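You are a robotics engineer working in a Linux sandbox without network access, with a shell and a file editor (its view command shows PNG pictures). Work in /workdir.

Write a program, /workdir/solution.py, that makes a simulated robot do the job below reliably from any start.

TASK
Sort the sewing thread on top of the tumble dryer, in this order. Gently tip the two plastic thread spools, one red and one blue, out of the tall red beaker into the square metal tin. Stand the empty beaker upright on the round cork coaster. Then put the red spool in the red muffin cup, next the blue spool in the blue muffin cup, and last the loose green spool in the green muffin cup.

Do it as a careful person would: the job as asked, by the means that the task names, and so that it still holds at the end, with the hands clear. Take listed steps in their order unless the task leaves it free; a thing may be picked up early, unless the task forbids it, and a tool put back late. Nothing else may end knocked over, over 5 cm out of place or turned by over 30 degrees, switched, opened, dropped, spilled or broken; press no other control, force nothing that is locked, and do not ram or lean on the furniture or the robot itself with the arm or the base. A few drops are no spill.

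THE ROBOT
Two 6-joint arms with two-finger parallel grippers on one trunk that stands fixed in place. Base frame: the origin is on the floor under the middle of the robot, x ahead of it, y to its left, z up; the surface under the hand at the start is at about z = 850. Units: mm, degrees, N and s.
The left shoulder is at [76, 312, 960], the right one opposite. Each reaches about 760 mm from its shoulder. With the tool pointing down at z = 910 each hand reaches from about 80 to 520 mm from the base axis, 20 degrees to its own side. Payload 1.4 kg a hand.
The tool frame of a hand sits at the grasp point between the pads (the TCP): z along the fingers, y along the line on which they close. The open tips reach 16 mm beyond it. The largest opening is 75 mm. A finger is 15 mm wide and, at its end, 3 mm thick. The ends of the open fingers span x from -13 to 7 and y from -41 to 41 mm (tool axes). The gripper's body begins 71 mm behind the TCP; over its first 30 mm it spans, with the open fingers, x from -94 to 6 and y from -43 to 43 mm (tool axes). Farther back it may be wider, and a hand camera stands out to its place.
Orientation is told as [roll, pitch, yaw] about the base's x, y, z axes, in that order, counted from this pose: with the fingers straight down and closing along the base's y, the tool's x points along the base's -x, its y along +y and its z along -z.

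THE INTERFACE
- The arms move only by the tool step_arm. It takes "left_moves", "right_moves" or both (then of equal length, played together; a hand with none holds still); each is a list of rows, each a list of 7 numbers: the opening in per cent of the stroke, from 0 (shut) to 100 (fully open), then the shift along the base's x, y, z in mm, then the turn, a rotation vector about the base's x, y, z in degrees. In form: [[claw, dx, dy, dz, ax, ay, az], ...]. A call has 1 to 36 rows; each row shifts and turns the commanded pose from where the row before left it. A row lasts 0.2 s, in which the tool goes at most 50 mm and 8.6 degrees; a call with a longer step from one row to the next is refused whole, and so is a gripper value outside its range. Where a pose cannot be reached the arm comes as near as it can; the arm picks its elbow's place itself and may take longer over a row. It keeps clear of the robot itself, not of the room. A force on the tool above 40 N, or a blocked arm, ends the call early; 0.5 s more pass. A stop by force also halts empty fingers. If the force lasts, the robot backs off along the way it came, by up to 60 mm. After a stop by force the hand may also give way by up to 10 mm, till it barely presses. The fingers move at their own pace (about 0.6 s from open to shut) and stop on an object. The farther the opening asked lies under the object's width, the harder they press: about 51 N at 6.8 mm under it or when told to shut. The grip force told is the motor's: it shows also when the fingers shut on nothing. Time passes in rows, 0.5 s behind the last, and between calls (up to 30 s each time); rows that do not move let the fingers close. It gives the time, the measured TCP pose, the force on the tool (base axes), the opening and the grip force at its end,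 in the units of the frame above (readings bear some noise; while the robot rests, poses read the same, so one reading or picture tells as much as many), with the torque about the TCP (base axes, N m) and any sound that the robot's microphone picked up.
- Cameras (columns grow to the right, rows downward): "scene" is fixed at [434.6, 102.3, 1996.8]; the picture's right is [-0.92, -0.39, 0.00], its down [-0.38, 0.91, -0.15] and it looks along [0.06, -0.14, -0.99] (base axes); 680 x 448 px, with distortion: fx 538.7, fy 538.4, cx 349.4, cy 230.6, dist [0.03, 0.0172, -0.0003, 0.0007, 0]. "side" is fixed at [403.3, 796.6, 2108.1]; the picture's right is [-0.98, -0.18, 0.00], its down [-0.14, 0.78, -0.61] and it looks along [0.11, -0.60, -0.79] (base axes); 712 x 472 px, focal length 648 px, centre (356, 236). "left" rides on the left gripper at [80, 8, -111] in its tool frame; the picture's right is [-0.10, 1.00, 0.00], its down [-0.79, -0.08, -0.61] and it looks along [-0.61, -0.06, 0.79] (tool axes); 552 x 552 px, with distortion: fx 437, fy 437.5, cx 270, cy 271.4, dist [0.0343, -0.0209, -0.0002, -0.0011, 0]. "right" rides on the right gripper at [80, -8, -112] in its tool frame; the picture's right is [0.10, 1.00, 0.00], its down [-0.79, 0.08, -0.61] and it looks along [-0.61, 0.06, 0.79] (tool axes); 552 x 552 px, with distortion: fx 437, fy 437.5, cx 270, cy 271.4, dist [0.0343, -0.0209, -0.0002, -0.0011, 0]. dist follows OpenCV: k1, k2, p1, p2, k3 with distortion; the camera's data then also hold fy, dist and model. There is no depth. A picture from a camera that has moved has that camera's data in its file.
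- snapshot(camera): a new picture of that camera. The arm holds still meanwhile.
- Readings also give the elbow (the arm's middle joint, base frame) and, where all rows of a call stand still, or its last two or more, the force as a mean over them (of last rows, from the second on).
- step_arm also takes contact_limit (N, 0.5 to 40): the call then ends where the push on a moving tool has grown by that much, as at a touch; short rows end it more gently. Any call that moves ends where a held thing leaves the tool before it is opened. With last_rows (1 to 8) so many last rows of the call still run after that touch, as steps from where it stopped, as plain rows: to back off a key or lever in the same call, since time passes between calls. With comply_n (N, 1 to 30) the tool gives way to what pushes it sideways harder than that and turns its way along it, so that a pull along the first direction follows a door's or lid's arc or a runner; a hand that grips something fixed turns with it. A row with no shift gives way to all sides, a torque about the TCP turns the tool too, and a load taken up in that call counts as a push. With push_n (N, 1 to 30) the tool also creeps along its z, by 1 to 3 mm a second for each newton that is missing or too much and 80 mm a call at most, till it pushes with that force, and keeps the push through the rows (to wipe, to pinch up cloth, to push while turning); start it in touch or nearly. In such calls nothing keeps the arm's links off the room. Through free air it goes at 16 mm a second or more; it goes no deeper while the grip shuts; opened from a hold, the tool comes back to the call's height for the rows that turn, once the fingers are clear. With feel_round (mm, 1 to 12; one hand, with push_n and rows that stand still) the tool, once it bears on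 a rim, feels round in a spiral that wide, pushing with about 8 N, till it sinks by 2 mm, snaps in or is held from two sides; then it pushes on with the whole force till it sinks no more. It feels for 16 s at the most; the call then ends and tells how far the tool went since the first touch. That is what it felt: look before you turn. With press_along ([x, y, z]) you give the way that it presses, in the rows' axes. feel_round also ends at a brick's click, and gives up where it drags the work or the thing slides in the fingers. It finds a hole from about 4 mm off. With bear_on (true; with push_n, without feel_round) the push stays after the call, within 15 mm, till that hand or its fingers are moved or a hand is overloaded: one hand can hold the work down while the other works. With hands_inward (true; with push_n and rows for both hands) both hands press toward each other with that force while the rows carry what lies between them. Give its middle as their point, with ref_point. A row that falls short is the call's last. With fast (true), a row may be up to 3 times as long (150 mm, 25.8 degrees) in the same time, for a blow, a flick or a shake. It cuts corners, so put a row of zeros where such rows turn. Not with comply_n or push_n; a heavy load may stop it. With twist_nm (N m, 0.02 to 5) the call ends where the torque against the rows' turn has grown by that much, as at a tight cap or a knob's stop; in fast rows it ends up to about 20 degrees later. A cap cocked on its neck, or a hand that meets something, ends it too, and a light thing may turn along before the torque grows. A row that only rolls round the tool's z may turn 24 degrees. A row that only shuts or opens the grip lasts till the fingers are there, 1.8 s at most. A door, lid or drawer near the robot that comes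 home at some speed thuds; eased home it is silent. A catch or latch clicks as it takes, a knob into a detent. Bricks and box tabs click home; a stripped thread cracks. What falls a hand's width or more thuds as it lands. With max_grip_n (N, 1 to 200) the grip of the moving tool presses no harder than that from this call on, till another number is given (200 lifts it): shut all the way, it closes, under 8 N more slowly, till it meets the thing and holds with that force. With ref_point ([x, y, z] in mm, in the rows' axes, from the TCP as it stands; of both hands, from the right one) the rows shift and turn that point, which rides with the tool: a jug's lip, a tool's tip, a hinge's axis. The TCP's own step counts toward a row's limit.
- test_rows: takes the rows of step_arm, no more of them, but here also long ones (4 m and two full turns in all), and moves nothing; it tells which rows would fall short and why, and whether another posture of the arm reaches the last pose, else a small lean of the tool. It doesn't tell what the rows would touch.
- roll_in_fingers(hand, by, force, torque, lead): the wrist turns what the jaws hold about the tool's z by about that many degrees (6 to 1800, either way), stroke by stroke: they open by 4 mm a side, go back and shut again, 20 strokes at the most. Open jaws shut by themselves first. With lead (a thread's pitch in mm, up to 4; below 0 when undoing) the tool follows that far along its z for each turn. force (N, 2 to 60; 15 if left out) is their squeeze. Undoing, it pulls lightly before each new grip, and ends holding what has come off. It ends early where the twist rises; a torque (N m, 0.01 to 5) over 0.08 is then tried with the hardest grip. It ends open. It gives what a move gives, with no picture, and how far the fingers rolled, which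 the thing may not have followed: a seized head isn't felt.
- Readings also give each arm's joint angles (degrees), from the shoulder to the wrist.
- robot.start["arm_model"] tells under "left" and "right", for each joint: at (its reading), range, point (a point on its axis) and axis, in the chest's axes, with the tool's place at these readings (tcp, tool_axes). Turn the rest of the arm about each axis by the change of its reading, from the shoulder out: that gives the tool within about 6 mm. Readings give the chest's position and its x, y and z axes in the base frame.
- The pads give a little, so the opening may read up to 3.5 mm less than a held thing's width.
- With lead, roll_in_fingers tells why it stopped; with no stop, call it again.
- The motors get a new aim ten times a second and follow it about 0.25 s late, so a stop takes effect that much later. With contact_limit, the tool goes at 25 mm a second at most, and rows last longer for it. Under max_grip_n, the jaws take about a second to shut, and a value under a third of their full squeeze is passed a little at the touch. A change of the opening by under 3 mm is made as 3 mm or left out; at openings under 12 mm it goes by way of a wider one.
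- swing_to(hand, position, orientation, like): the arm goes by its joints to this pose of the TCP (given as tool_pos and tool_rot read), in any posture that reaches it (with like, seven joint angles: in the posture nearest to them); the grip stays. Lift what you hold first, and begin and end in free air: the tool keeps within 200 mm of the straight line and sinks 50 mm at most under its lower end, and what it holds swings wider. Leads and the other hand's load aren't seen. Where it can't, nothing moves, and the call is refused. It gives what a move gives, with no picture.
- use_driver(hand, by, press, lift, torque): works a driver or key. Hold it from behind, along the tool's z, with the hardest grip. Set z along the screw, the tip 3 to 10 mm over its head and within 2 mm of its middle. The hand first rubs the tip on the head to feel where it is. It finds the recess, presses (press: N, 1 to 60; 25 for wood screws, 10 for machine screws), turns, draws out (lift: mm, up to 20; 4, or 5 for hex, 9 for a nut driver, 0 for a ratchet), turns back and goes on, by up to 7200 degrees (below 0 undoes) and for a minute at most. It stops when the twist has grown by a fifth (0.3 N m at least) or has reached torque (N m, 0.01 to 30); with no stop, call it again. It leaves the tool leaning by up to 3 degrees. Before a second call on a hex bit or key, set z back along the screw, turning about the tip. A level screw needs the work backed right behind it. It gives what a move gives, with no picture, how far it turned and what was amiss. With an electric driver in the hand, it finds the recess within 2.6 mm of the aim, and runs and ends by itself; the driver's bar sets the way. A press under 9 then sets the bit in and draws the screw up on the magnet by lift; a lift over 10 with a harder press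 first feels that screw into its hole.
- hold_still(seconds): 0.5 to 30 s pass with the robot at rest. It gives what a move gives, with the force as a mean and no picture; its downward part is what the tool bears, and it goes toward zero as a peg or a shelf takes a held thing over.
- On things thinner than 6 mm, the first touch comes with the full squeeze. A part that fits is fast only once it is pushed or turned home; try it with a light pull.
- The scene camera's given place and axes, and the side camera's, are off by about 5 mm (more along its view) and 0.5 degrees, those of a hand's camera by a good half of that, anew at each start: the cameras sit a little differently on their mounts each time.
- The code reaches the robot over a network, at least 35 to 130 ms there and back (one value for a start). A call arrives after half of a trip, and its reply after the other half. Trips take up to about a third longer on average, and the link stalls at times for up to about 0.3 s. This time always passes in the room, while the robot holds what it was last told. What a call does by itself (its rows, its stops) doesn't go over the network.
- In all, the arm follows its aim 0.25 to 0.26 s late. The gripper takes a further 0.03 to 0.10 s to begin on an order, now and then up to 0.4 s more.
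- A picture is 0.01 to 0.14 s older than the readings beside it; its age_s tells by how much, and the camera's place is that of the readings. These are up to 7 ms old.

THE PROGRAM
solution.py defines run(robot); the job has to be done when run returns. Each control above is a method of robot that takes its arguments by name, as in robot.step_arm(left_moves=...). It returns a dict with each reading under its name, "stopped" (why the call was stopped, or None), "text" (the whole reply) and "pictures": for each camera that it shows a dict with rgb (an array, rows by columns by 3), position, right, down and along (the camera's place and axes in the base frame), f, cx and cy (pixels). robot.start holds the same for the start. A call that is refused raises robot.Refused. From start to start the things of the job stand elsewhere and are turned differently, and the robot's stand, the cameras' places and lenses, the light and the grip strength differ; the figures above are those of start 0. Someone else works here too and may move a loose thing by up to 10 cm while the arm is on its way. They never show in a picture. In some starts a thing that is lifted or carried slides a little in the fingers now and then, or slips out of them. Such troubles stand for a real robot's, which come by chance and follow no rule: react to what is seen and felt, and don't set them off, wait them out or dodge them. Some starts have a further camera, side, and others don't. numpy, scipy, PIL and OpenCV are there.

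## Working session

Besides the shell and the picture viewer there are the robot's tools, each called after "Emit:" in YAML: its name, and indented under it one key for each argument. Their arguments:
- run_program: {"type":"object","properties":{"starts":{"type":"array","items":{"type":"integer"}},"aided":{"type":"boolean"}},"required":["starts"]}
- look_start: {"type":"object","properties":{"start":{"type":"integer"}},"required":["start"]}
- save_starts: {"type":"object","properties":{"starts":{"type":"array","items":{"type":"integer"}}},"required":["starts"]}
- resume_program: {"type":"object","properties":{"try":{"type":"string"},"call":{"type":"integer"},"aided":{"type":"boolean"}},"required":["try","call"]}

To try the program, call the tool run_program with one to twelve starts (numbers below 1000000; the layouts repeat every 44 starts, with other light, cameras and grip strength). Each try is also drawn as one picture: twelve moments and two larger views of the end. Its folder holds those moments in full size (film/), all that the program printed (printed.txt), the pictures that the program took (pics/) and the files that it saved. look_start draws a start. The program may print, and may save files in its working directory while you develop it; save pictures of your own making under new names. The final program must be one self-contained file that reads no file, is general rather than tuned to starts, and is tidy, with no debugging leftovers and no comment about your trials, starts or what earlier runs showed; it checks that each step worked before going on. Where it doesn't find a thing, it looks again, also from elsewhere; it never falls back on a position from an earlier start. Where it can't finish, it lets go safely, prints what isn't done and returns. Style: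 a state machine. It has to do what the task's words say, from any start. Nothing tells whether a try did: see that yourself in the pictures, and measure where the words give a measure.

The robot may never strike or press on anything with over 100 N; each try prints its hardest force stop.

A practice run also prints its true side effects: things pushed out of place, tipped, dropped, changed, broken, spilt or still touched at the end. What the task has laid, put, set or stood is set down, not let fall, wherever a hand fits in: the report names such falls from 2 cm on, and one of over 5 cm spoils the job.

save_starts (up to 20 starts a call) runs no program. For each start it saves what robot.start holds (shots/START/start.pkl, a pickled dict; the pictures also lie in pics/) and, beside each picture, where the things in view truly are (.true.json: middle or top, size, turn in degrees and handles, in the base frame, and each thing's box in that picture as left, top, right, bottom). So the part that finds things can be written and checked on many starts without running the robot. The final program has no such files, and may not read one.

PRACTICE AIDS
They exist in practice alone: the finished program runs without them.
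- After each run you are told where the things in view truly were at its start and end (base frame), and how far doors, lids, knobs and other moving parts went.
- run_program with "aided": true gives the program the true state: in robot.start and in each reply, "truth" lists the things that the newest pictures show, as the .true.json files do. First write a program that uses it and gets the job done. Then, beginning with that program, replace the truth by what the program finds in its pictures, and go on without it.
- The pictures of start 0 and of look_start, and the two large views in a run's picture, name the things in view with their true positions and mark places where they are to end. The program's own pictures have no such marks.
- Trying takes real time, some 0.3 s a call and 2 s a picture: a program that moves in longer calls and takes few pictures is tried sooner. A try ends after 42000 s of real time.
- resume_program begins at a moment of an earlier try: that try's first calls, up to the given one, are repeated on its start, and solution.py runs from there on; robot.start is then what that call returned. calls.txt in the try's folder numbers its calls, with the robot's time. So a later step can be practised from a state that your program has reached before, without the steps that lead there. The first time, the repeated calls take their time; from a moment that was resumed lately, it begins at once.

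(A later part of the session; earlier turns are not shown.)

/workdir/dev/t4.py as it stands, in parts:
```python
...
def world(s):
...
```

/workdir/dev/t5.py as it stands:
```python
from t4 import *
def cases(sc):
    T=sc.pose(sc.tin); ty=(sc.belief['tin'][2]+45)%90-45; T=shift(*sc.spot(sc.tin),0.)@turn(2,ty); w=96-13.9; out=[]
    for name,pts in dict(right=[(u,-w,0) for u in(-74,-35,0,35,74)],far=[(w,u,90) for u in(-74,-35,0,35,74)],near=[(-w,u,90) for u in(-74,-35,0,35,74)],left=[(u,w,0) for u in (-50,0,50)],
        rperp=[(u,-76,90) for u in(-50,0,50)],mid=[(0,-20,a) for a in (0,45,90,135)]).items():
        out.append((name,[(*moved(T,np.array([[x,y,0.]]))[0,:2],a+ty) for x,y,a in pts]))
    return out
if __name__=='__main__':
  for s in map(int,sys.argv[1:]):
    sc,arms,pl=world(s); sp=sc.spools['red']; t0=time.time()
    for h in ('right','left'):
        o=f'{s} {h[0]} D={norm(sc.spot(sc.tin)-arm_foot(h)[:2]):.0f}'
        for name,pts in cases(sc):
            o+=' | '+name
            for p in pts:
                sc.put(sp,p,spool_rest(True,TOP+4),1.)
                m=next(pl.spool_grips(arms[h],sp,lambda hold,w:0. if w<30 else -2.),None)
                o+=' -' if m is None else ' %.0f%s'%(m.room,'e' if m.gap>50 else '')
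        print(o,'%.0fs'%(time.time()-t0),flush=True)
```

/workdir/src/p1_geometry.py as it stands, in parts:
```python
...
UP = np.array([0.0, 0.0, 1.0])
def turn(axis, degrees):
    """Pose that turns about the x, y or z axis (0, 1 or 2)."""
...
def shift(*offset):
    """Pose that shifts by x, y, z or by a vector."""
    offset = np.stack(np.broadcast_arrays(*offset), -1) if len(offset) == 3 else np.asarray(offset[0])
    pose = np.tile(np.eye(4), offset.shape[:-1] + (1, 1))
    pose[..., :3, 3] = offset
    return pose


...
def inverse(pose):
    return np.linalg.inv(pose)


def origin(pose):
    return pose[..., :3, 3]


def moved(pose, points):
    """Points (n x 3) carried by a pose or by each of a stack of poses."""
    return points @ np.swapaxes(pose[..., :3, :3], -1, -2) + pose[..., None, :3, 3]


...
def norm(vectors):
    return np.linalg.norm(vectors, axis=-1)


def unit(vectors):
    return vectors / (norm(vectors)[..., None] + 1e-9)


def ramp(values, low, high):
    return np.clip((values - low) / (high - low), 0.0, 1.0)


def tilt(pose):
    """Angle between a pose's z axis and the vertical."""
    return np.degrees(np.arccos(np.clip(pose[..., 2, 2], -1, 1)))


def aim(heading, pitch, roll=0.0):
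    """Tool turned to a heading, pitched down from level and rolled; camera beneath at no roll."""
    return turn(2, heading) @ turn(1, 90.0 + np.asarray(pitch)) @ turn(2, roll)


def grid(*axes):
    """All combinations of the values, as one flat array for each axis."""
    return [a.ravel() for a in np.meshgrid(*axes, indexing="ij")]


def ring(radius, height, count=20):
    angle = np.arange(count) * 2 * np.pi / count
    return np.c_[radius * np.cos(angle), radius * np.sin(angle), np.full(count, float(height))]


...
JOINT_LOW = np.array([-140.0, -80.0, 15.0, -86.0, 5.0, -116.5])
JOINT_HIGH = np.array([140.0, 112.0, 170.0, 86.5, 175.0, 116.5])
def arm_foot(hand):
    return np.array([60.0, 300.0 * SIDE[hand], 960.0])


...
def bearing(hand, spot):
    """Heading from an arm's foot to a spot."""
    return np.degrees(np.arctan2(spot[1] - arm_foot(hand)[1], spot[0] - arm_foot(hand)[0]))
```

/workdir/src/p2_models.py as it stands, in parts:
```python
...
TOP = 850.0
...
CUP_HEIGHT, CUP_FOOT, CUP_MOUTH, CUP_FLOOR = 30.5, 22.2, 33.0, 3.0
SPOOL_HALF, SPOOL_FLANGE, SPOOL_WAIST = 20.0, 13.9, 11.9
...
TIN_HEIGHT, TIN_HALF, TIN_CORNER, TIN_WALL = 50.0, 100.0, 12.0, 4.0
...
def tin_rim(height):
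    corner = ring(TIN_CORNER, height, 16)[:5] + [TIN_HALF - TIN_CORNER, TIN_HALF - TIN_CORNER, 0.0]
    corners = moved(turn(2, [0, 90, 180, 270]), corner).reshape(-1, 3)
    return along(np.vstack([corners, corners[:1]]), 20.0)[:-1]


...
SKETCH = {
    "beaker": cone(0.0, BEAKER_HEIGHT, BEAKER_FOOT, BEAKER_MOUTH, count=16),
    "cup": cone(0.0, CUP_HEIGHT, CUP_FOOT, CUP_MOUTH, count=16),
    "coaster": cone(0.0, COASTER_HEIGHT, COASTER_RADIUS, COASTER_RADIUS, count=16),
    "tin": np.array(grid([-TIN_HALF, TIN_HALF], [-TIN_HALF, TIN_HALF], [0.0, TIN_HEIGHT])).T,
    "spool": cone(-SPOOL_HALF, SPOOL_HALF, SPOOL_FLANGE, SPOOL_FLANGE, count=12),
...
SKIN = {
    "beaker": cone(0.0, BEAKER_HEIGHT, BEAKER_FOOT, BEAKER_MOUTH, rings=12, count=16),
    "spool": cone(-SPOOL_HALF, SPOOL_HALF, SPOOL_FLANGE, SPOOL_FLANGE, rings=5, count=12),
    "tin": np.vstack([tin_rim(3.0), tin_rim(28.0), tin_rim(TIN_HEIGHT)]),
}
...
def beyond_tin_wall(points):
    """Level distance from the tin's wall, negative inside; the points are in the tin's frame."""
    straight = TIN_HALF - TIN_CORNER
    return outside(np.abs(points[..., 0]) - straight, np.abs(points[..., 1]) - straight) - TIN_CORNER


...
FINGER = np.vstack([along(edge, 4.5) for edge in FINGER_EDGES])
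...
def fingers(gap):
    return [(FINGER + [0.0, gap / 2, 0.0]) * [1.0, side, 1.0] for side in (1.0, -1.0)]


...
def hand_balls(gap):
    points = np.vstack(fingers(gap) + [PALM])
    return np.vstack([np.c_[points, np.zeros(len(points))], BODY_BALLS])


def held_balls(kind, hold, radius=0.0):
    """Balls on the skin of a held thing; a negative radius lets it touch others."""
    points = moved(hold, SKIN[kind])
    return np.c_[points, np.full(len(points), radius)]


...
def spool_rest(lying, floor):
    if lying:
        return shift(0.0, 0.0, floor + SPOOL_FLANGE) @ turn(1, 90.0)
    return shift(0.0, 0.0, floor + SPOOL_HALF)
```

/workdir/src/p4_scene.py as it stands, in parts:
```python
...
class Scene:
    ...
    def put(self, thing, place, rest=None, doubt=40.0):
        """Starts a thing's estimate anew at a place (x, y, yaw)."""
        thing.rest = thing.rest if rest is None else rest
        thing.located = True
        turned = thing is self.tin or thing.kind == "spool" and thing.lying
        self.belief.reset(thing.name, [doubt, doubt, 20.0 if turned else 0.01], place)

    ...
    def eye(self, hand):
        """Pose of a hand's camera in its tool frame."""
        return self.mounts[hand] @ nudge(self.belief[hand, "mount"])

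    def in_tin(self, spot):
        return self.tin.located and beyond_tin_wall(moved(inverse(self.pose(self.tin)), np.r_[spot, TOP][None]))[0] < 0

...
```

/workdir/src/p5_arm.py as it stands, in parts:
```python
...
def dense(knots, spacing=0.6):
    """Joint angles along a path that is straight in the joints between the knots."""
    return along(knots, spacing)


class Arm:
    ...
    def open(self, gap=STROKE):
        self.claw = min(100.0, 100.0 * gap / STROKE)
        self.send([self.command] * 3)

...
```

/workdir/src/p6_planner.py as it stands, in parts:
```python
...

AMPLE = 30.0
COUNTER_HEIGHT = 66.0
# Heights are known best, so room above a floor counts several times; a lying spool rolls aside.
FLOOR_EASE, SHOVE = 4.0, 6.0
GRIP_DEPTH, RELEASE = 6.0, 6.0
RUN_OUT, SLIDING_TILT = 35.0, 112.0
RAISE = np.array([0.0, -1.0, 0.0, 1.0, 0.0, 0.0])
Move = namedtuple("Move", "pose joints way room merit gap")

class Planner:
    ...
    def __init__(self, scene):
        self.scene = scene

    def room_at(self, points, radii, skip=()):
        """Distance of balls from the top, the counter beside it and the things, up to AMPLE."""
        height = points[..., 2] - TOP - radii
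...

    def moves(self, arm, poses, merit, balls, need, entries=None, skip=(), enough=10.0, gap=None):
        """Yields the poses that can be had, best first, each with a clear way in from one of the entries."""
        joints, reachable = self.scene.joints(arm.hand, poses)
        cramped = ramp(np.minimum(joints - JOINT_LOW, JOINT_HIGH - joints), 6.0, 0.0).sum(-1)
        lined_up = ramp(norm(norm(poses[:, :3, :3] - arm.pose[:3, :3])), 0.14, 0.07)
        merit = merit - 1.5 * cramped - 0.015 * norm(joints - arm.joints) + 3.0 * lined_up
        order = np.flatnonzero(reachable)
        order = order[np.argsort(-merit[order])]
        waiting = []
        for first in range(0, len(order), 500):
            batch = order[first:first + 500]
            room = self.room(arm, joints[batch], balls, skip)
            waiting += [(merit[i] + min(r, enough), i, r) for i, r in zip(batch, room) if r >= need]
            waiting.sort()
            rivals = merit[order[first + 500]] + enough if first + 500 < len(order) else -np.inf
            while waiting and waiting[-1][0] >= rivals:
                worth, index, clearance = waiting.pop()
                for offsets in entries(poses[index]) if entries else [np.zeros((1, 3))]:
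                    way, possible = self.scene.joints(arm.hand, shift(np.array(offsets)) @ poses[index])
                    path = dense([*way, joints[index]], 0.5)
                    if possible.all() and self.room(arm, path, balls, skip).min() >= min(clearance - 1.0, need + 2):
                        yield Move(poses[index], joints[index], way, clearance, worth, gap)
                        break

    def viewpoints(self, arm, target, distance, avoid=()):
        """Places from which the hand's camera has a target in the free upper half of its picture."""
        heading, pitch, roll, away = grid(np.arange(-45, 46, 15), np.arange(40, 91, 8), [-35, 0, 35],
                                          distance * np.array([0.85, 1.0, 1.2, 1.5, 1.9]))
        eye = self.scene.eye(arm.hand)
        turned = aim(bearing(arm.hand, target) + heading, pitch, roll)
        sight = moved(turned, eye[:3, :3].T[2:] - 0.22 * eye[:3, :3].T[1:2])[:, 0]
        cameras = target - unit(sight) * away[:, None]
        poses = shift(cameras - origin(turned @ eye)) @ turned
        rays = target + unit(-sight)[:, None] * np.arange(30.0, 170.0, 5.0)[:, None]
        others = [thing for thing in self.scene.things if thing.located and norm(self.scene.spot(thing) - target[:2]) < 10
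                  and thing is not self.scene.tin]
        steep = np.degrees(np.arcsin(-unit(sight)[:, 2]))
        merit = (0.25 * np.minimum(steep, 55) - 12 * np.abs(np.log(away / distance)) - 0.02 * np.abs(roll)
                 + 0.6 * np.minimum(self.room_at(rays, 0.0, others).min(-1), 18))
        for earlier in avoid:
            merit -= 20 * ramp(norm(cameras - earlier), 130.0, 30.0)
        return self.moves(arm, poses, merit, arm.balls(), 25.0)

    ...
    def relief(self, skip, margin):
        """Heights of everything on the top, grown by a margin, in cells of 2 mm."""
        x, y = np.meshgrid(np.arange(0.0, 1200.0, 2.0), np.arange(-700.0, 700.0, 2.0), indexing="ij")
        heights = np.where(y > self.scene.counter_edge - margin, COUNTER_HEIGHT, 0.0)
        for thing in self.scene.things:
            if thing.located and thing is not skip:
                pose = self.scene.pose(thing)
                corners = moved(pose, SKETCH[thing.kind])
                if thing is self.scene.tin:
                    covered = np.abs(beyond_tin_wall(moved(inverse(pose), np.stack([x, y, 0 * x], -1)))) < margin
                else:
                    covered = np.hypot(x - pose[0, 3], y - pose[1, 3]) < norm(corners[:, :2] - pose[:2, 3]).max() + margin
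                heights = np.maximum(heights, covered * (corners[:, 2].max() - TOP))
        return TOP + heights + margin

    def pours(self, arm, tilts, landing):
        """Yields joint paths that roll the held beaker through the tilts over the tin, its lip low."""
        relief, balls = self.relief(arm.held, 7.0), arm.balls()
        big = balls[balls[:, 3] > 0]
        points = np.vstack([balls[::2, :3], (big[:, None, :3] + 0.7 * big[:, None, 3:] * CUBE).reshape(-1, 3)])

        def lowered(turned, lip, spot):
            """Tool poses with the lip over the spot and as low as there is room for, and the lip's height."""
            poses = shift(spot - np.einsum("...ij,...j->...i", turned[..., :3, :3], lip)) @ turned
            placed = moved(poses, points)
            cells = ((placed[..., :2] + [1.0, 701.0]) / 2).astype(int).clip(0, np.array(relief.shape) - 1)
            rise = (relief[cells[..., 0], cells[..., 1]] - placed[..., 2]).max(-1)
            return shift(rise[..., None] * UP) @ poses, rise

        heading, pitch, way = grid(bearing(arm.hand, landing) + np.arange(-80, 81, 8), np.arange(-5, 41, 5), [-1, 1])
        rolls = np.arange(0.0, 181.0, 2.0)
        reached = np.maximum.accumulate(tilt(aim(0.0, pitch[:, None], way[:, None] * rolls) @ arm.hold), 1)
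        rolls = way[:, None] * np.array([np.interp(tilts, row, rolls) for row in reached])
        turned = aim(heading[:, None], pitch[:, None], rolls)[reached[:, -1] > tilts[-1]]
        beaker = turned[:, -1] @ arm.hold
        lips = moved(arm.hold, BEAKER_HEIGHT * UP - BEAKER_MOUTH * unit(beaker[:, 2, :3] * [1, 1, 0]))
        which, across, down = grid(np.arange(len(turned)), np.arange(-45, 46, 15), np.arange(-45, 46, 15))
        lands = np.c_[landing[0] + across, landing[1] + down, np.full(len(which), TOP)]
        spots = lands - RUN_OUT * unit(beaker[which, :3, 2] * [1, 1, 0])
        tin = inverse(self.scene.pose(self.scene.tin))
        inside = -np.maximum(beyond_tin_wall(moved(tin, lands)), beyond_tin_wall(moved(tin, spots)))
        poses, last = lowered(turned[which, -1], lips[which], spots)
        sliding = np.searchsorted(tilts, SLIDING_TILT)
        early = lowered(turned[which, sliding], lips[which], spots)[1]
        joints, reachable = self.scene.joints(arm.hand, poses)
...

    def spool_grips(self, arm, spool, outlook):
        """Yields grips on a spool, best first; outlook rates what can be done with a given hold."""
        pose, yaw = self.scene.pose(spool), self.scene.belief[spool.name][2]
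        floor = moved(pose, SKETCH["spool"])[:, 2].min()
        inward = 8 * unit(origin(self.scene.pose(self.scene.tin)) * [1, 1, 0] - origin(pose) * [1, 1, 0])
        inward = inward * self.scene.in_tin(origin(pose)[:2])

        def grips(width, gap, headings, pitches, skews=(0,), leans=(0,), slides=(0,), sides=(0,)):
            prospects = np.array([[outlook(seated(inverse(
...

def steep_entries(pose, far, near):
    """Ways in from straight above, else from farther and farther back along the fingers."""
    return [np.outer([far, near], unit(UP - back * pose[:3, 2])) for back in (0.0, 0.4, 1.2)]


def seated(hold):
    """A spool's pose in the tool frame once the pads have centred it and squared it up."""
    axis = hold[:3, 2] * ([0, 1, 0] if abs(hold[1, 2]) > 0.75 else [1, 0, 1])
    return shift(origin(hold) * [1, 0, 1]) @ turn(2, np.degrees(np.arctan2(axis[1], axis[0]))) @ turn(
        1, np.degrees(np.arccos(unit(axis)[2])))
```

```bash
cd /workdir && python3 - <<'E'
s=open('src/p6_planner.py').read()
a=s.index('    def moves(self'); b=s.index('    def viewpoints')
s=s[:a]+'''    def moves(self, arm, poses, merit, balls, need, entries=None, sequel=(), skip=(), enough=10.0, gap=None):
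        """Yields the poses that can be had, best first.

        Each comes with the first clear way in among entries(pose), which are chains of offsets,
        and with the joint angles for the offsets of the sequel, which has to be clear as well.
        """
        joints, reachable = self.scene.joints(arm.hand, poses)
        cramped = ramp(np.minimum(joints - JOINT_LOW, JOINT_HIGH - joints), 6.0, 0.0).sum(-1)
        lined_up = ramp(norm(norm(poses[:, :3, :3] - arm.pose[:3, :3])), 0.14, 0.07)
        merit = merit - 1.5 * cramped - 0.01 * norm(joints - arm.joints) + 2.0 * lined_up
        order = np.flatnonzero(reachable)
        order = order[np.argsort(-merit[order])]
        waiting = []
        for first in range(0, len(order), BATCH):
            batch = order[first:first + BATCH]
            batch = batch[self.room(arm, joints[batch], balls[::-7], skip) >= need]
            room = self.room(arm, joints[batch], balls, skip)
            waiting += [(merit[i] + min(r, enough), i, r) for i, r in zip(batch, room) if r >= need]
            waiting.sort()
            rivals = merit[order[first + BATCH]] + enough if first + BATCH < len(order) else -np.inf
            while waiting and waiting[-1][0] >= rivals:
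                worth, index, clearance = waiting.pop()
                for entry in entries(poses[index]) if entries else [[0 * UP]]:
                    way, possible = self.scene.joints(arm.hand, shift(np.array([*entry, 0 * UP, *sequel])) @ poses[index])
                    if possible.all() and self.room(arm, dense(way), balls, skip).min() >= min(clearance - 1, need + 2):
                        yield Move(poses[index], joints[index], way[:len(entry)], way[len(entry) + 1:], clearance, worth, gap)
                        break

    def sight_room(self, cameras, target):
        """How far the lines from a target to some cameras keep from whatever else might hide it."""
        rays = target + unit(cameras - target)[:, None] * np.arange(25.0, 140.0, 4.0)[:, None]
        aimed_at = [thing for thing in self.scene.things if thing.located and thing is not self.scene.tin
                    and norm(self.scene.spot(thing) - target[:2]) < 10]
        return self.room_at(rays, 0.0, aimed_at).min(-1)

    def lookout(self, arm, move, thing):
        """Joint angles at or somewhat behind a move's entry from which the hand's camera sees a spool."""
        if thing.kind != "spool":
            return move.way[0]
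        entry, target = self.scene.tool(arm.hand, move.way[0]), origin(self.scene.pose(thing))
        poses = entry @ shift(0.0, 0.0, np.arange(0.0, -101.0, -20.0))
        joints, possible = self.scene.joints(arm.hand, poses)
        clear = self.room(arm, joints, arm.balls(move.gap)) > min(move.room, 3.0)
        usable = np.cumprod(possible & clear)
        view = self.sight_room(origin(poses @ self.scene.eye(arm.hand)), target).clip(None, 11.0)
        return joints[np.argmax(usable * (view + 20 - 0.3 * np.arange(len(poses))))]

'''+s[b:]
a=s.index('        rays = target + unit(-sight)'); b=s.index('        for earlier in avoid')
s=s[:a]+'''        steep = np.degrees(np.arcsin(-unit(sight)[:, 2]))
        merit = (0.25 * np.minimum(steep, 55) - 12 * np.abs(np.log(away / distance)) - 0.02 * np.abs(roll)
                 + 0.6 * np.minimum(self.sight_room(cameras, target), 18))
'''+s[b:]
s=s.replace('Move = namedtuple("Move", "pose joints way room merit gap")','Move = namedtuple("Move", "pose joints way sequel room merit gap")')
s=s.replace('AMPLE = 30.0\n','AMPLE, BATCH = 30.0, 400\n')
s=s.replace('GRIP_DEPTH, RELEASE = 6.0, 6.0\n','GRIP_DEPTH, RELEASE, PRESS, RAKE_STROKE = 6.0, 6.0, 2.5, 28.0\n')
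s=s.replace('RUN_OUT, SLIDING_TILT = 35.0, 112.0','RUN_OUT, SLIDING_TILT = 150.0, 112.0')

a=s.index('        which, across, down = grid('); b=s.index('    def spool_grips')
s=s[:a]+'''        which, across, down = grid(np.arange(len(turned)), np.arange(-56, 57, 14), np.arange(-56, 57, 14))
        spots = moved(tin, np.c_[across, down, 0 * across])
        fan = moved(turn(2, [-25, 0, 25]), unit(beaker[which, :3, 2] * [1, 1, 0]) @ tin[:3, :3])[..., :2]
        run = ((TIN_HALF - np.sign(fan) * np.c_[across, down]) / (np.abs(fan) + 1e-6)).min(-1).clip(None, RUN_OUT).mean(0)
        ends = spots + 60 * unit(beaker[which, :3, 2] * [1, 1, 0])
        reach = norm(ends[:, :2] - arm_foot("right")[:2])
        hopeful = run > 0.6 * RUN_OUT
        which, spots, run, reach = which[hopeful], spots[hopeful], run[hopeful], reach[hopeful]
        poses, last = lowered(turned[which, -1], lips[which], spots)
        early = lowered(turned[which, np.searchsorted(tilts, SLIDING_TILT)], lips[which], spots)[1]
        joints, reachable = self.scene.joints(arm.hand, poses)
        merit = (RUN_WORTH * run - 0.4 * np.maximum(early, last) - 0.1 * last - 0.15 * np.maximum(reach - 570, 0)
                 - 0.03 * np.abs(joints[:, 4] - 90))
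        for i in np.argsort(-merit)[reachable[np.argsort(-merit)]][:300]:
            poses, rise = lowered(turned[which[i]], lips[which[i]], spots[i])
            spare = np.maximum.accumulate((rise + 15 * ramp(tilts, 100, 60))[::-1])[::-1] - rise
            joints, reachable = self.scene.joints(arm.hand, shift(spare[:, None] * UP) @ poses)
            if reachable.all():
                yield joints

    def tin_shift(self, reach):
        """The shift that brings the tin's middle nearest to a reach from the right arm, as far as there is room."""
        scene, foot = self.scene, arm_foot("right") * [1, 1, 0]
        pose = scene.pose(scene.tin)
        others = [thing for thing in scene.things if thing.located and not scene.in_tin(scene.spot(thing))]
        front = min([pose[0, 3] - 40, *(moved(scene.pose(thing), SKETCH[thing.kind])[:, 0].min() for thing in others)])
        inside = [thing for thing in scene.things if thing not in others]
        shifts = ring(1.0, 0.0, 36)[:, None] * np.arange(0.0, 261.0, 10.0)[:, None]
        room = self.room_at(moved(pose, tin_rim(20.0)) + shifts[..., None, :], 0.0, inside).min(-1)
        middles = origin(pose) * [1, 1, 0] + shifts
        free = np.cumprod((room >= np.minimum(room[:, :1] - 0.5, 14.0)) & (middles[..., 0] >= front + 40), 1)
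        cost = np.maximum(norm(middles - foot) - reach, 0) + 0.3 * norm(shifts) + 0.5 * np.abs(shifts[..., 1]) + 1e3 * (1 - free)
        return shifts.reshape(-1, 3)[cost.argmin()]

    def tin_drags(self, arm, offset):
        """Pinches on the tin's wall by which it can be slid by an offset."""
        pose = self.scene.pose(self.scene.tin)
        wall, place, way, pitch = grid([0, 90, 180, 270], np.arange(-75, 76, 15), [90, -90], np.arange(34, 83, 6))
        poses = pose @ turn(2, wall) @ shift(TIN_HALF - TIN_WALL / 2, place, TIN_HEIGHT - 8.0) @ aim(way, pitch)
        lever = np.abs(np.cross(unit(offset), origin(poses) - origin(pose))[:, 2])
        return self.moves(arm, poses, -0.03 * lever, hand_balls(30.0), 4.0, gap=30.0, enough=8.0,
                          entries=lambda at: steep_entries(at, 50.0, 28.0))

'''+s[b:]
s=s.replace('def pours(self, arm, tilts, landing):','def pours(self, arm, tilts):')
s=s.replace('relief, balls = self.relief(arm.held, 7.0), arm.balls()','relief, balls, tin = self.relief(arm.held, 7.0), arm.balls(), self.scene.pose(self.scene.tin)')
s=s.replace('bearing(arm.hand, landing) + np.arange(-80, 81, 8)','bearing(arm.hand, origin(tin)) + np.arange(-72, 73, 8)')
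s=s.replace('''                    covered = np.abs(beyond_tin_wall(moved(inverse(pose), np.stack([x, y, 0 * x], -1)))) < margin
''','''                    beyond = beyond_tin_wall(moved(inverse(pose), np.stack([x, y, 0 * x], -1)))
                    heights = np.maximum(heights, (beyond < 0) * TIN_WALL)
                    covered = np.abs(beyond + TIN_WALL / 2) < margin + TIN_WALL / 2
''')
s=s.replace('RUN_OUT, SLIDING_TILT = 150.0, 112.0','RUN_OUT, RUN_WORTH, SLIDING_TILT = 150.0, 0.25, 112.0')

a=s.index('    def spool_grips'); b=s.index('def steep_entries')
s=s[:a]+'''    def spool_grips(self, arm, spool, cup):
        """Yields grips on a spool, best first, rated also by how low they can let it go in a cup."""
        pose, yaw = self.scene.pose(spool), self.scene.belief[spool.name][2]
        floor = moved(pose, SKETCH["spool"])[:, 2].min()
        inward = 8 * unit((origin(self.scene.pose(self.scene.tin)) - origin(pose)) * [1, 1, 0])
        inward *= self.scene.in_tin(self.scene.spot(spool))
        lengthwise = np.array([1.0, 0.0, 0.0]) if spool.lying else UP

        def tool(heading, pitch, slide, skew=0.0, lean=0.0, side=0.0):
            return (shift(origin(pose)) @ turn(2, heading) @ shift(np.multiply.outer(slide, lengthwise)) @ turn(2, skew)
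                    @ turn(0, lean) @ aim(0.0, pitch) @ shift(0.0, side, -GRIP_DEPTH))

        def grips(width, gap, headings, pitches, slides, skews=(0,), leans=(0,), sides=(0,)):
            outlooks = np.array([[self.outlook(arm, cup, seated(inverse(tool(headings[0], pitch, slide)) @ pose), width)
                                  for slide in slides] for pitch in pitches])
            heading, skew, lean, side, i, j = grid(headings, skews, leans, sides, range(len(pitches)), range(len(slides)))
            poses = tool(heading, np.array(pitches)[i], np.array(slides)[j], skew, lean, side)
            between = np.array(grid([-7.0, 7.0], np.linspace(-gap / 2, gap / 2, 11), [16.0])).T
            rise = np.maximum(floor + 2.0 - moved(poses, between * [1, 1 + 6 / gap, 1])[..., 2].min(-1), 0.0)
            poses = shift(rise[:, None] * UP) @ poses
            shallow = rise * (1.0 if width == thick else 0.5)
            merit = (outlooks[i, j] - 0.05 * np.abs(lean) - 0.08 * np.abs(skew) - 0.1 * np.abs(side) - 0.15 * shallow
                     - 0.5 * np.maximum(shallow - 4, 0) - 0.06 * np.abs(np.array(slides)[j]))
            usable = (self.room_at(moved(poses, between), 0.0, [spool]).min(-1) > 0) & (shallow < 8) & np.isfinite(merit)
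            return self.moves(arm, poses[usable], merit[usable], hand_balls(gap), -0.5, enough=6.0, gap=gap,
                              entries=lambda at: [[far + inward, near] for far, near in steep_entries(at, 48.0, 22.0)])

        thick, long = 2 * SPOOL_FLANGE, 2 * SPOOL_HALF
        if spool.lying:
            pitches, slides, lengthways = np.arange(42, 92, 7), (-6, 0, 6), (yaw, yaw + 180)
            kinds = [grips(thick, thick + 18, lengthways, pitches, slides, (-24, -12, 0, 12, 24), (-10, 0, 10), (-4, 0, 4)),
                     grips(thick, thick + 8, lengthways, pitches, slides, (-20, -10, 0, 10, 20), (-20, -10, 0, 10, 20),
                           (-6, -4, -2, 0, 2, 4, 6)),
                     grips(long, long + 14, (yaw + 90, yaw - 90), pitches, (0,), (-16, -8, 0, 8, 16), (-10, 0, 10), (-3, 0, 3))]
        else:
            headings = bearing(arm.hand, origin(pose)) + np.arange(-90, 91, 15)
            kinds = [grips(thick, gap, headings, np.arange(36, 91, 9), (1, 6, 11)) for gap in (thick + 22, thick + 10)]
        return merge(*kinds, key=lambda move: -move.merit)

    def outlook(self, arm, cup, hold, width):
        """The merit of the best drop into a cup with a given hold; remembered while the cup stays."""
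        spot, known = self.outlooks.get(cup, (np.inf, {}))
        if norm(self.scene.spot(cup) - spot) > 8:
            spot, known = self.outlooks[cup] = self.scene.spot(cup), {}
        key = (*origin(hold).round(), *np.round(20 * hold[:3, 2] * np.sign(hold[:3, 2] @ [0.1, 1, 1])))
        if key not in known:
            known[key] = next((move.merit for move in self.cup_drops(arm, cup, hold, width, rough=True)), -np.inf)
        return known[key]

    def cup_drops(self, arm, cup, hold, width, rough=False):
        """Poses that hold a spool just above a cup's floor, with room to open the fingers."""
        floor = origin(self.scene.pose(cup)) + CUP_FLOOR * UP
        heading, pitch, roll = grid(bearing(arm.hand, floor) + np.array([0] if rough else [-30, -15, 0, 15, 30]),
                                    np.arange(6, 85, 6), np.arange(-60, 61, 30 if rough else 15))
        turned = aim(heading, pitch, roll)
        skin = moved(turned @ hold, SKIN["spool"])
        middle = origin(turned @ hold)
        low = np.average(skin, 1, np.broadcast_to(np.exp(-skin[..., 2:] / 12), skin.shape))
        anchor = np.c_[(middle + low)[:, :2] / 2, skin[..., 2].min(-1)]
        which, height, short = grid(np.arange(len(turned)), [3, 6, 9, 13, 17, 22, 28, 35], [0, 4, 8])
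        back = unit((arm_foot(arm.hand) - floor) * [1, 1, 0])
        poses = shift(floor + height[:, None] * UP + short[:, None] * back - anchor[which]) @ turned[which]
        slant = np.minimum(tilt(turned @ hold), 180 - tilt(turned @ hold))
        rest = SPOOL_FLANGE + (SPOOL_HALF - SPOOL_FLANGE) * ramp(slant, 30, 15)
        fall = poses[:, 2, 3] + (middle[:, 2] - rest)[which] - floor[2]
        merit = -0.2 * fall - 0.5 * np.maximum(fall - 15, 0) - 0.03 * np.abs(roll[which]) - 0.5 * short
        balls = np.vstack([hand_balls(width + RELEASE), held_balls("spool", hold, -1.5)])
        return self.moves(arm, poses, merit, balls, 2.0, entries=lambda at: steep_entries(at, 38.0, 18.0), enough=4.0)

    def freedom(self, spool):
        """Mean free distance round a spool, less what it lies beyond the right arm's easy reach."""
        middle, rays, steps = origin(self.scene.pose(spool)), ring(1.0, 0.0, 16), np.arange(0.0, 57.0, 2.0)
        extent = ((moved(self.scene.pose(spool), SKETCH["spool"]) - middle) @ rays.T).max(0)
        blocked = self.room_at(middle + rays[:, None] * steps[:, None], 0.0, [spool]) < 1.0
        free = np.where(blocked.any(1), steps[blocked.argmax(1)] - extent, AMPLE).clip(None, AMPLE)
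        return free.mean() - 0.2 * max(norm(middle[:2] - arm_foot("right")[:2]) - 600, 0)

    def rake_ways(self, wanted, spools):
        """Spools and directions in which raking them gives the wanted spool more freedom, with that gain."""
        def worth():
            return sum(self.freedom(spool) * (1.0 if spool is wanted else 0.4) for spool in spools)

        belief, now, found = self.scene.belief, worth(), []
        for spool in spools:
            block, place = belief.blocks[spool.name], belief[spool.name]
            for way in moved(turn(2, place[2]), ring(1.0, 0.0, 4 if spool.lying else 8)):
                gains = []
                for share in (0.4, 1.0):
                    belief.mean[block[:2]] = place[:2] + share * RAKE_STROKE * way[:2]
                    gains.append(worth() - now)
                belief.mean[block] = place
                if min(gains) > 0.3:
                    found.append((np.mean(gains), spool, way))
        return sorted(found, key=lambda option: -option[0])

    def rakes(self, arm, spool, way):
        """Yields poses from which a fingertip, set behind or on a spool, takes it along a direction."""
        pose = self.scene.pose(spool)
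        floor, summit = np.sort(moved(pose, SKETCH["spool"])[:, 2])[[0, -1]]

        def top(points):
            x, y, z = np.moveaxis(moved(inverse(pose), points), -1, 0)
            if not spool.lying:
                return np.where(np.hypot(x, y) < SPOOL_FLANGE + 1, summit, floor + 8)
            radius = np.where(np.abs(z) > SPOOL_HALF - 3, SPOOL_FLANGE, SPOOL_WAIST)
            flank = pose[2, 3] + np.sqrt(np.maximum(radius**2 - y**2, 0))
            return np.where((np.abs(y) < radius) & (np.abs(z) < SPOOL_HALF + 1), flank, floor + 8)

        def entries(at, gap):
            over = max(summit + 3 - moved(at, np.vstack(fingers(gap)))[:, 2].min(), 6.0)
            return [[far + 8 * way, near] for far, near in steep_entries(at, over + 24, over)]

        def strokes(gap, finger):
            heading, pitch, lean = grid(bearing(arm.hand, origin(pose)) + np.arange(-75, 76, 12.5), np.arange(38, 87, 8),
                                        np.arange(-24, 25, 12))
            turned = turn(2, heading) @ turn(0, lean) @ aim(0.0, pitch)
            which, behind, beside = grid(np.arange(len(turned)), [1, 3, 5, 7, 9, 11, 15, 19, 25], [-7, 0, 7])
            corner = moved(turned, np.array([[7.0, finger * gap / 2, 16.0]]))[which, 0]
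            poses = shift(origin(pose) - np.outer(behind, way) + np.outer(beside, np.cross(UP, way)) - corner) @ turned[which]
            reachable = self.scene.joints(arm.hand, poses)[1]
            poses, lean = poses[reachable], lean[which][reachable]
            tips = moved(poses, np.vstack(fingers(gap))[np.tile(FINGER[:, 2] > 6, 2)])
            heights = np.array([(top(tips + ahead * way) - tips[..., 2]).max(-1) for ahead in (0, 3, 6, 10)])
            touching = tips[..., 2].min(-1) + heights > floor + 9
            catch = heights.max(0) - heights[0]
            merit = 1.3 * np.minimum(catch, 7.0) + np.minimum(heights[1:] - heights[0], 0.0).mean(0) - 0.03 * np.abs(lean)
            usable = touching.any(0) & (merit > -2.0)
            poses = shift(np.outer(heights[0] - PRESS, UP)) @ poses
            return self.moves(arm, poses[usable], merit[usable], hand_balls(gap), -1.0, lambda at: entries(at, gap),
                              [RAKE_STROKE * way, RAKE_STROKE * way + 30 * UP], [spool], enough=3.0, gap=gap)

        return merge(strokes(38.0, 1), strokes(38.0, -1), strokes(0.0, 0), key=lambda move: -move.merit)


'''+s[b:]
s=s.replace('''        self.scene = scene

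''','''        self.scene = scene
        self.outlooks = {}

''',1)
open('src/p6_planner.py','w').write(s)
E
cd dev && cat > t6.py <<'E'
from t5 import *
for s in map(int,sys.argv[1:]):
    sc,arms,pl=world(s); sp=sc.spools['red']; t0=time.time(); a=arms['right']
    o=f'{s} D={norm(sc.spot(sc.tin)-arm_foot("right")[:2]):.0f}'
    for name,pts in cases(sc):
        o+='\n   '+name
        for p in pts:
            sc.put(sp,p,spool_rest(True,TOP+4),1.)
            m=next(pl.spool_grips(a,sp,sc.cups['red']),None)
            o+=' | g'+('-' if m is None else '%.0f%s'%(m.merit,'e' if m.gap>50 else ''))
            if m is None or m.merit<1:
                for gain,t,way in pl.rake_ways(sp,[sp])[:2]:
                    o+=' %s%.0f:'%('a' if abs(way@sc.pose(sp)[:3,2])>.7 else 'r',gain)
                    for h in ('right','left'):
                        r=next(pl.rakes(arms[h],t,way),None); o+=h[0].upper()+('-' if r is None else '%.0f'%r.merit)
    print(o,'%.0fs'%(time.time()-t0),flush=True)
E
(python3 t6.py 1 40 > a.txt 2>&1 &  python3 t6.py 6 21 > b.txt 2>&1; wait; cat a.txt b.txt)
```

```text
1 D=589
   right | g- r7:R8L8 a4:R7L7 | g1e r10:R8L8 | g- r10:R7L8 | g- r10:R7L8 | g- a7:R2L6 r6:R6L7
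   far | g- r11:R7L8 a3:R6L5 | g-0e r13:R8L8 | g-1e r13:R4L8 a2:R10L11 | g- r13:R3L7 a2:R10L11 | g- r11:R3L4 a7:R1L3
   near | g- r7:R6L6 a4:R7L7 | g- r10:R6L6 | g- r10:R7L6 | g- r10:R7L6 | g- r7:R4L7 a4:R6L7
   left | g- r10:R7L8 | g-1e r12:R7L8 a3:R10L11 | g- r12:R4L8 a4:R6L11
   rperp | g7 | g5 | g1 a6:R2L3
   mid | g9 | g9 | g8 | g5 110s
40 D=650
   right | g- r7:R6L8 a4:R7L6 | g- r9:R7L8 | g- r7:R4L8 a1:R10L10 | g- r7:R6L4 a3:R9L6 | g- a8:R2L1 r6:R-2L2
   far | g- r11:R2L- a3:R6L1 | g- r13:R2L2 | g- r13:R1L3 a2:R-L10 | g- r12:R-L3 a2:R-L10 | g- r10:R-L6 a7:R-L2
   near | g- r7:R7L7 a5:R7L7 | g- r9:R5L6 | g- r9:R6L5 | g- r6:R6L7 a2:R11L12 | g- a7:R2L7 r4:R6L6
   left | g- r12:R7L8 | g- r12:R7L8 a3:R8L11 | g- r11:R-L2 a4:R-L9
   rperp | g-0 a7:R4L6 | g-2 a5:R2L2 r2:R11L11 | g- a5:R1L2 r4:R11L10
   mid | g6 | g7 | g3 | g3e 100s
6 D=607
   right | g- r7:R8L7 a5:R7L7 | g- r9:R8L7 | g- r9:R8L7 | g- r8:R7L7 a3:R10L6 | g- a9:R1L1 r6:R3L2
   far | g- r11:R2L3 a4:R6L1 | g-3e r12:R6L3 | g- r12:R3L8 a1:R10L11 | g- r12:R2L7 a1:R10L11 | g- r11:R2L8 a6:R1L6
   near | g- r7:R7L6 a5:R7L2 | g- r9:R6L6 | g- r9:R4L7 | g- r9:R6L7 | g- r7:R7L8 a5:R7L7
   left | g- r9:R8L7 | g- r10:R8L7 a4:R10L12 | g- r10:R2L5 a4:R5L11
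   rperp | g2 | g0 a7:R4L2 | g-7 a7:R2L2 r4:R11L10
   mid | g7 | g7 | g3 | g4 90s
21 D=575
   right | g- r7:R8L7 a5:R7L7 | g0e r9:R8L7 | g- r9:R8L7 | g- r9:R8L7 | g- a9:R2L2 r7:R7L7
   far | g- r11:R3L7 a4:R7L2 | g-2e r13:R3L8 | g-2e r13:R4L8 a1:R11L11 | g-2e r13:R3L8 a1:R10L11 | g- r11:R3L8 a6:R5L7
   near | g-2 r7:R6L7 a5:R7L7 | g-4e r9:R6L7 | g-4e r9:R7L8 | g- r9:R7L8 | g- r7:R6L8 a5:R7L7
   left | g- r9:R8L7 a1:R11L11 | g-3e r9:R8L7 a0:R11L12 | g- r10:R4L6 a4:R7L11
   rperp | g4 | g1 | g-3 a7:R3L2 r2:R11L11
   mid | g7 | g7 | g4 | g6 107s
```

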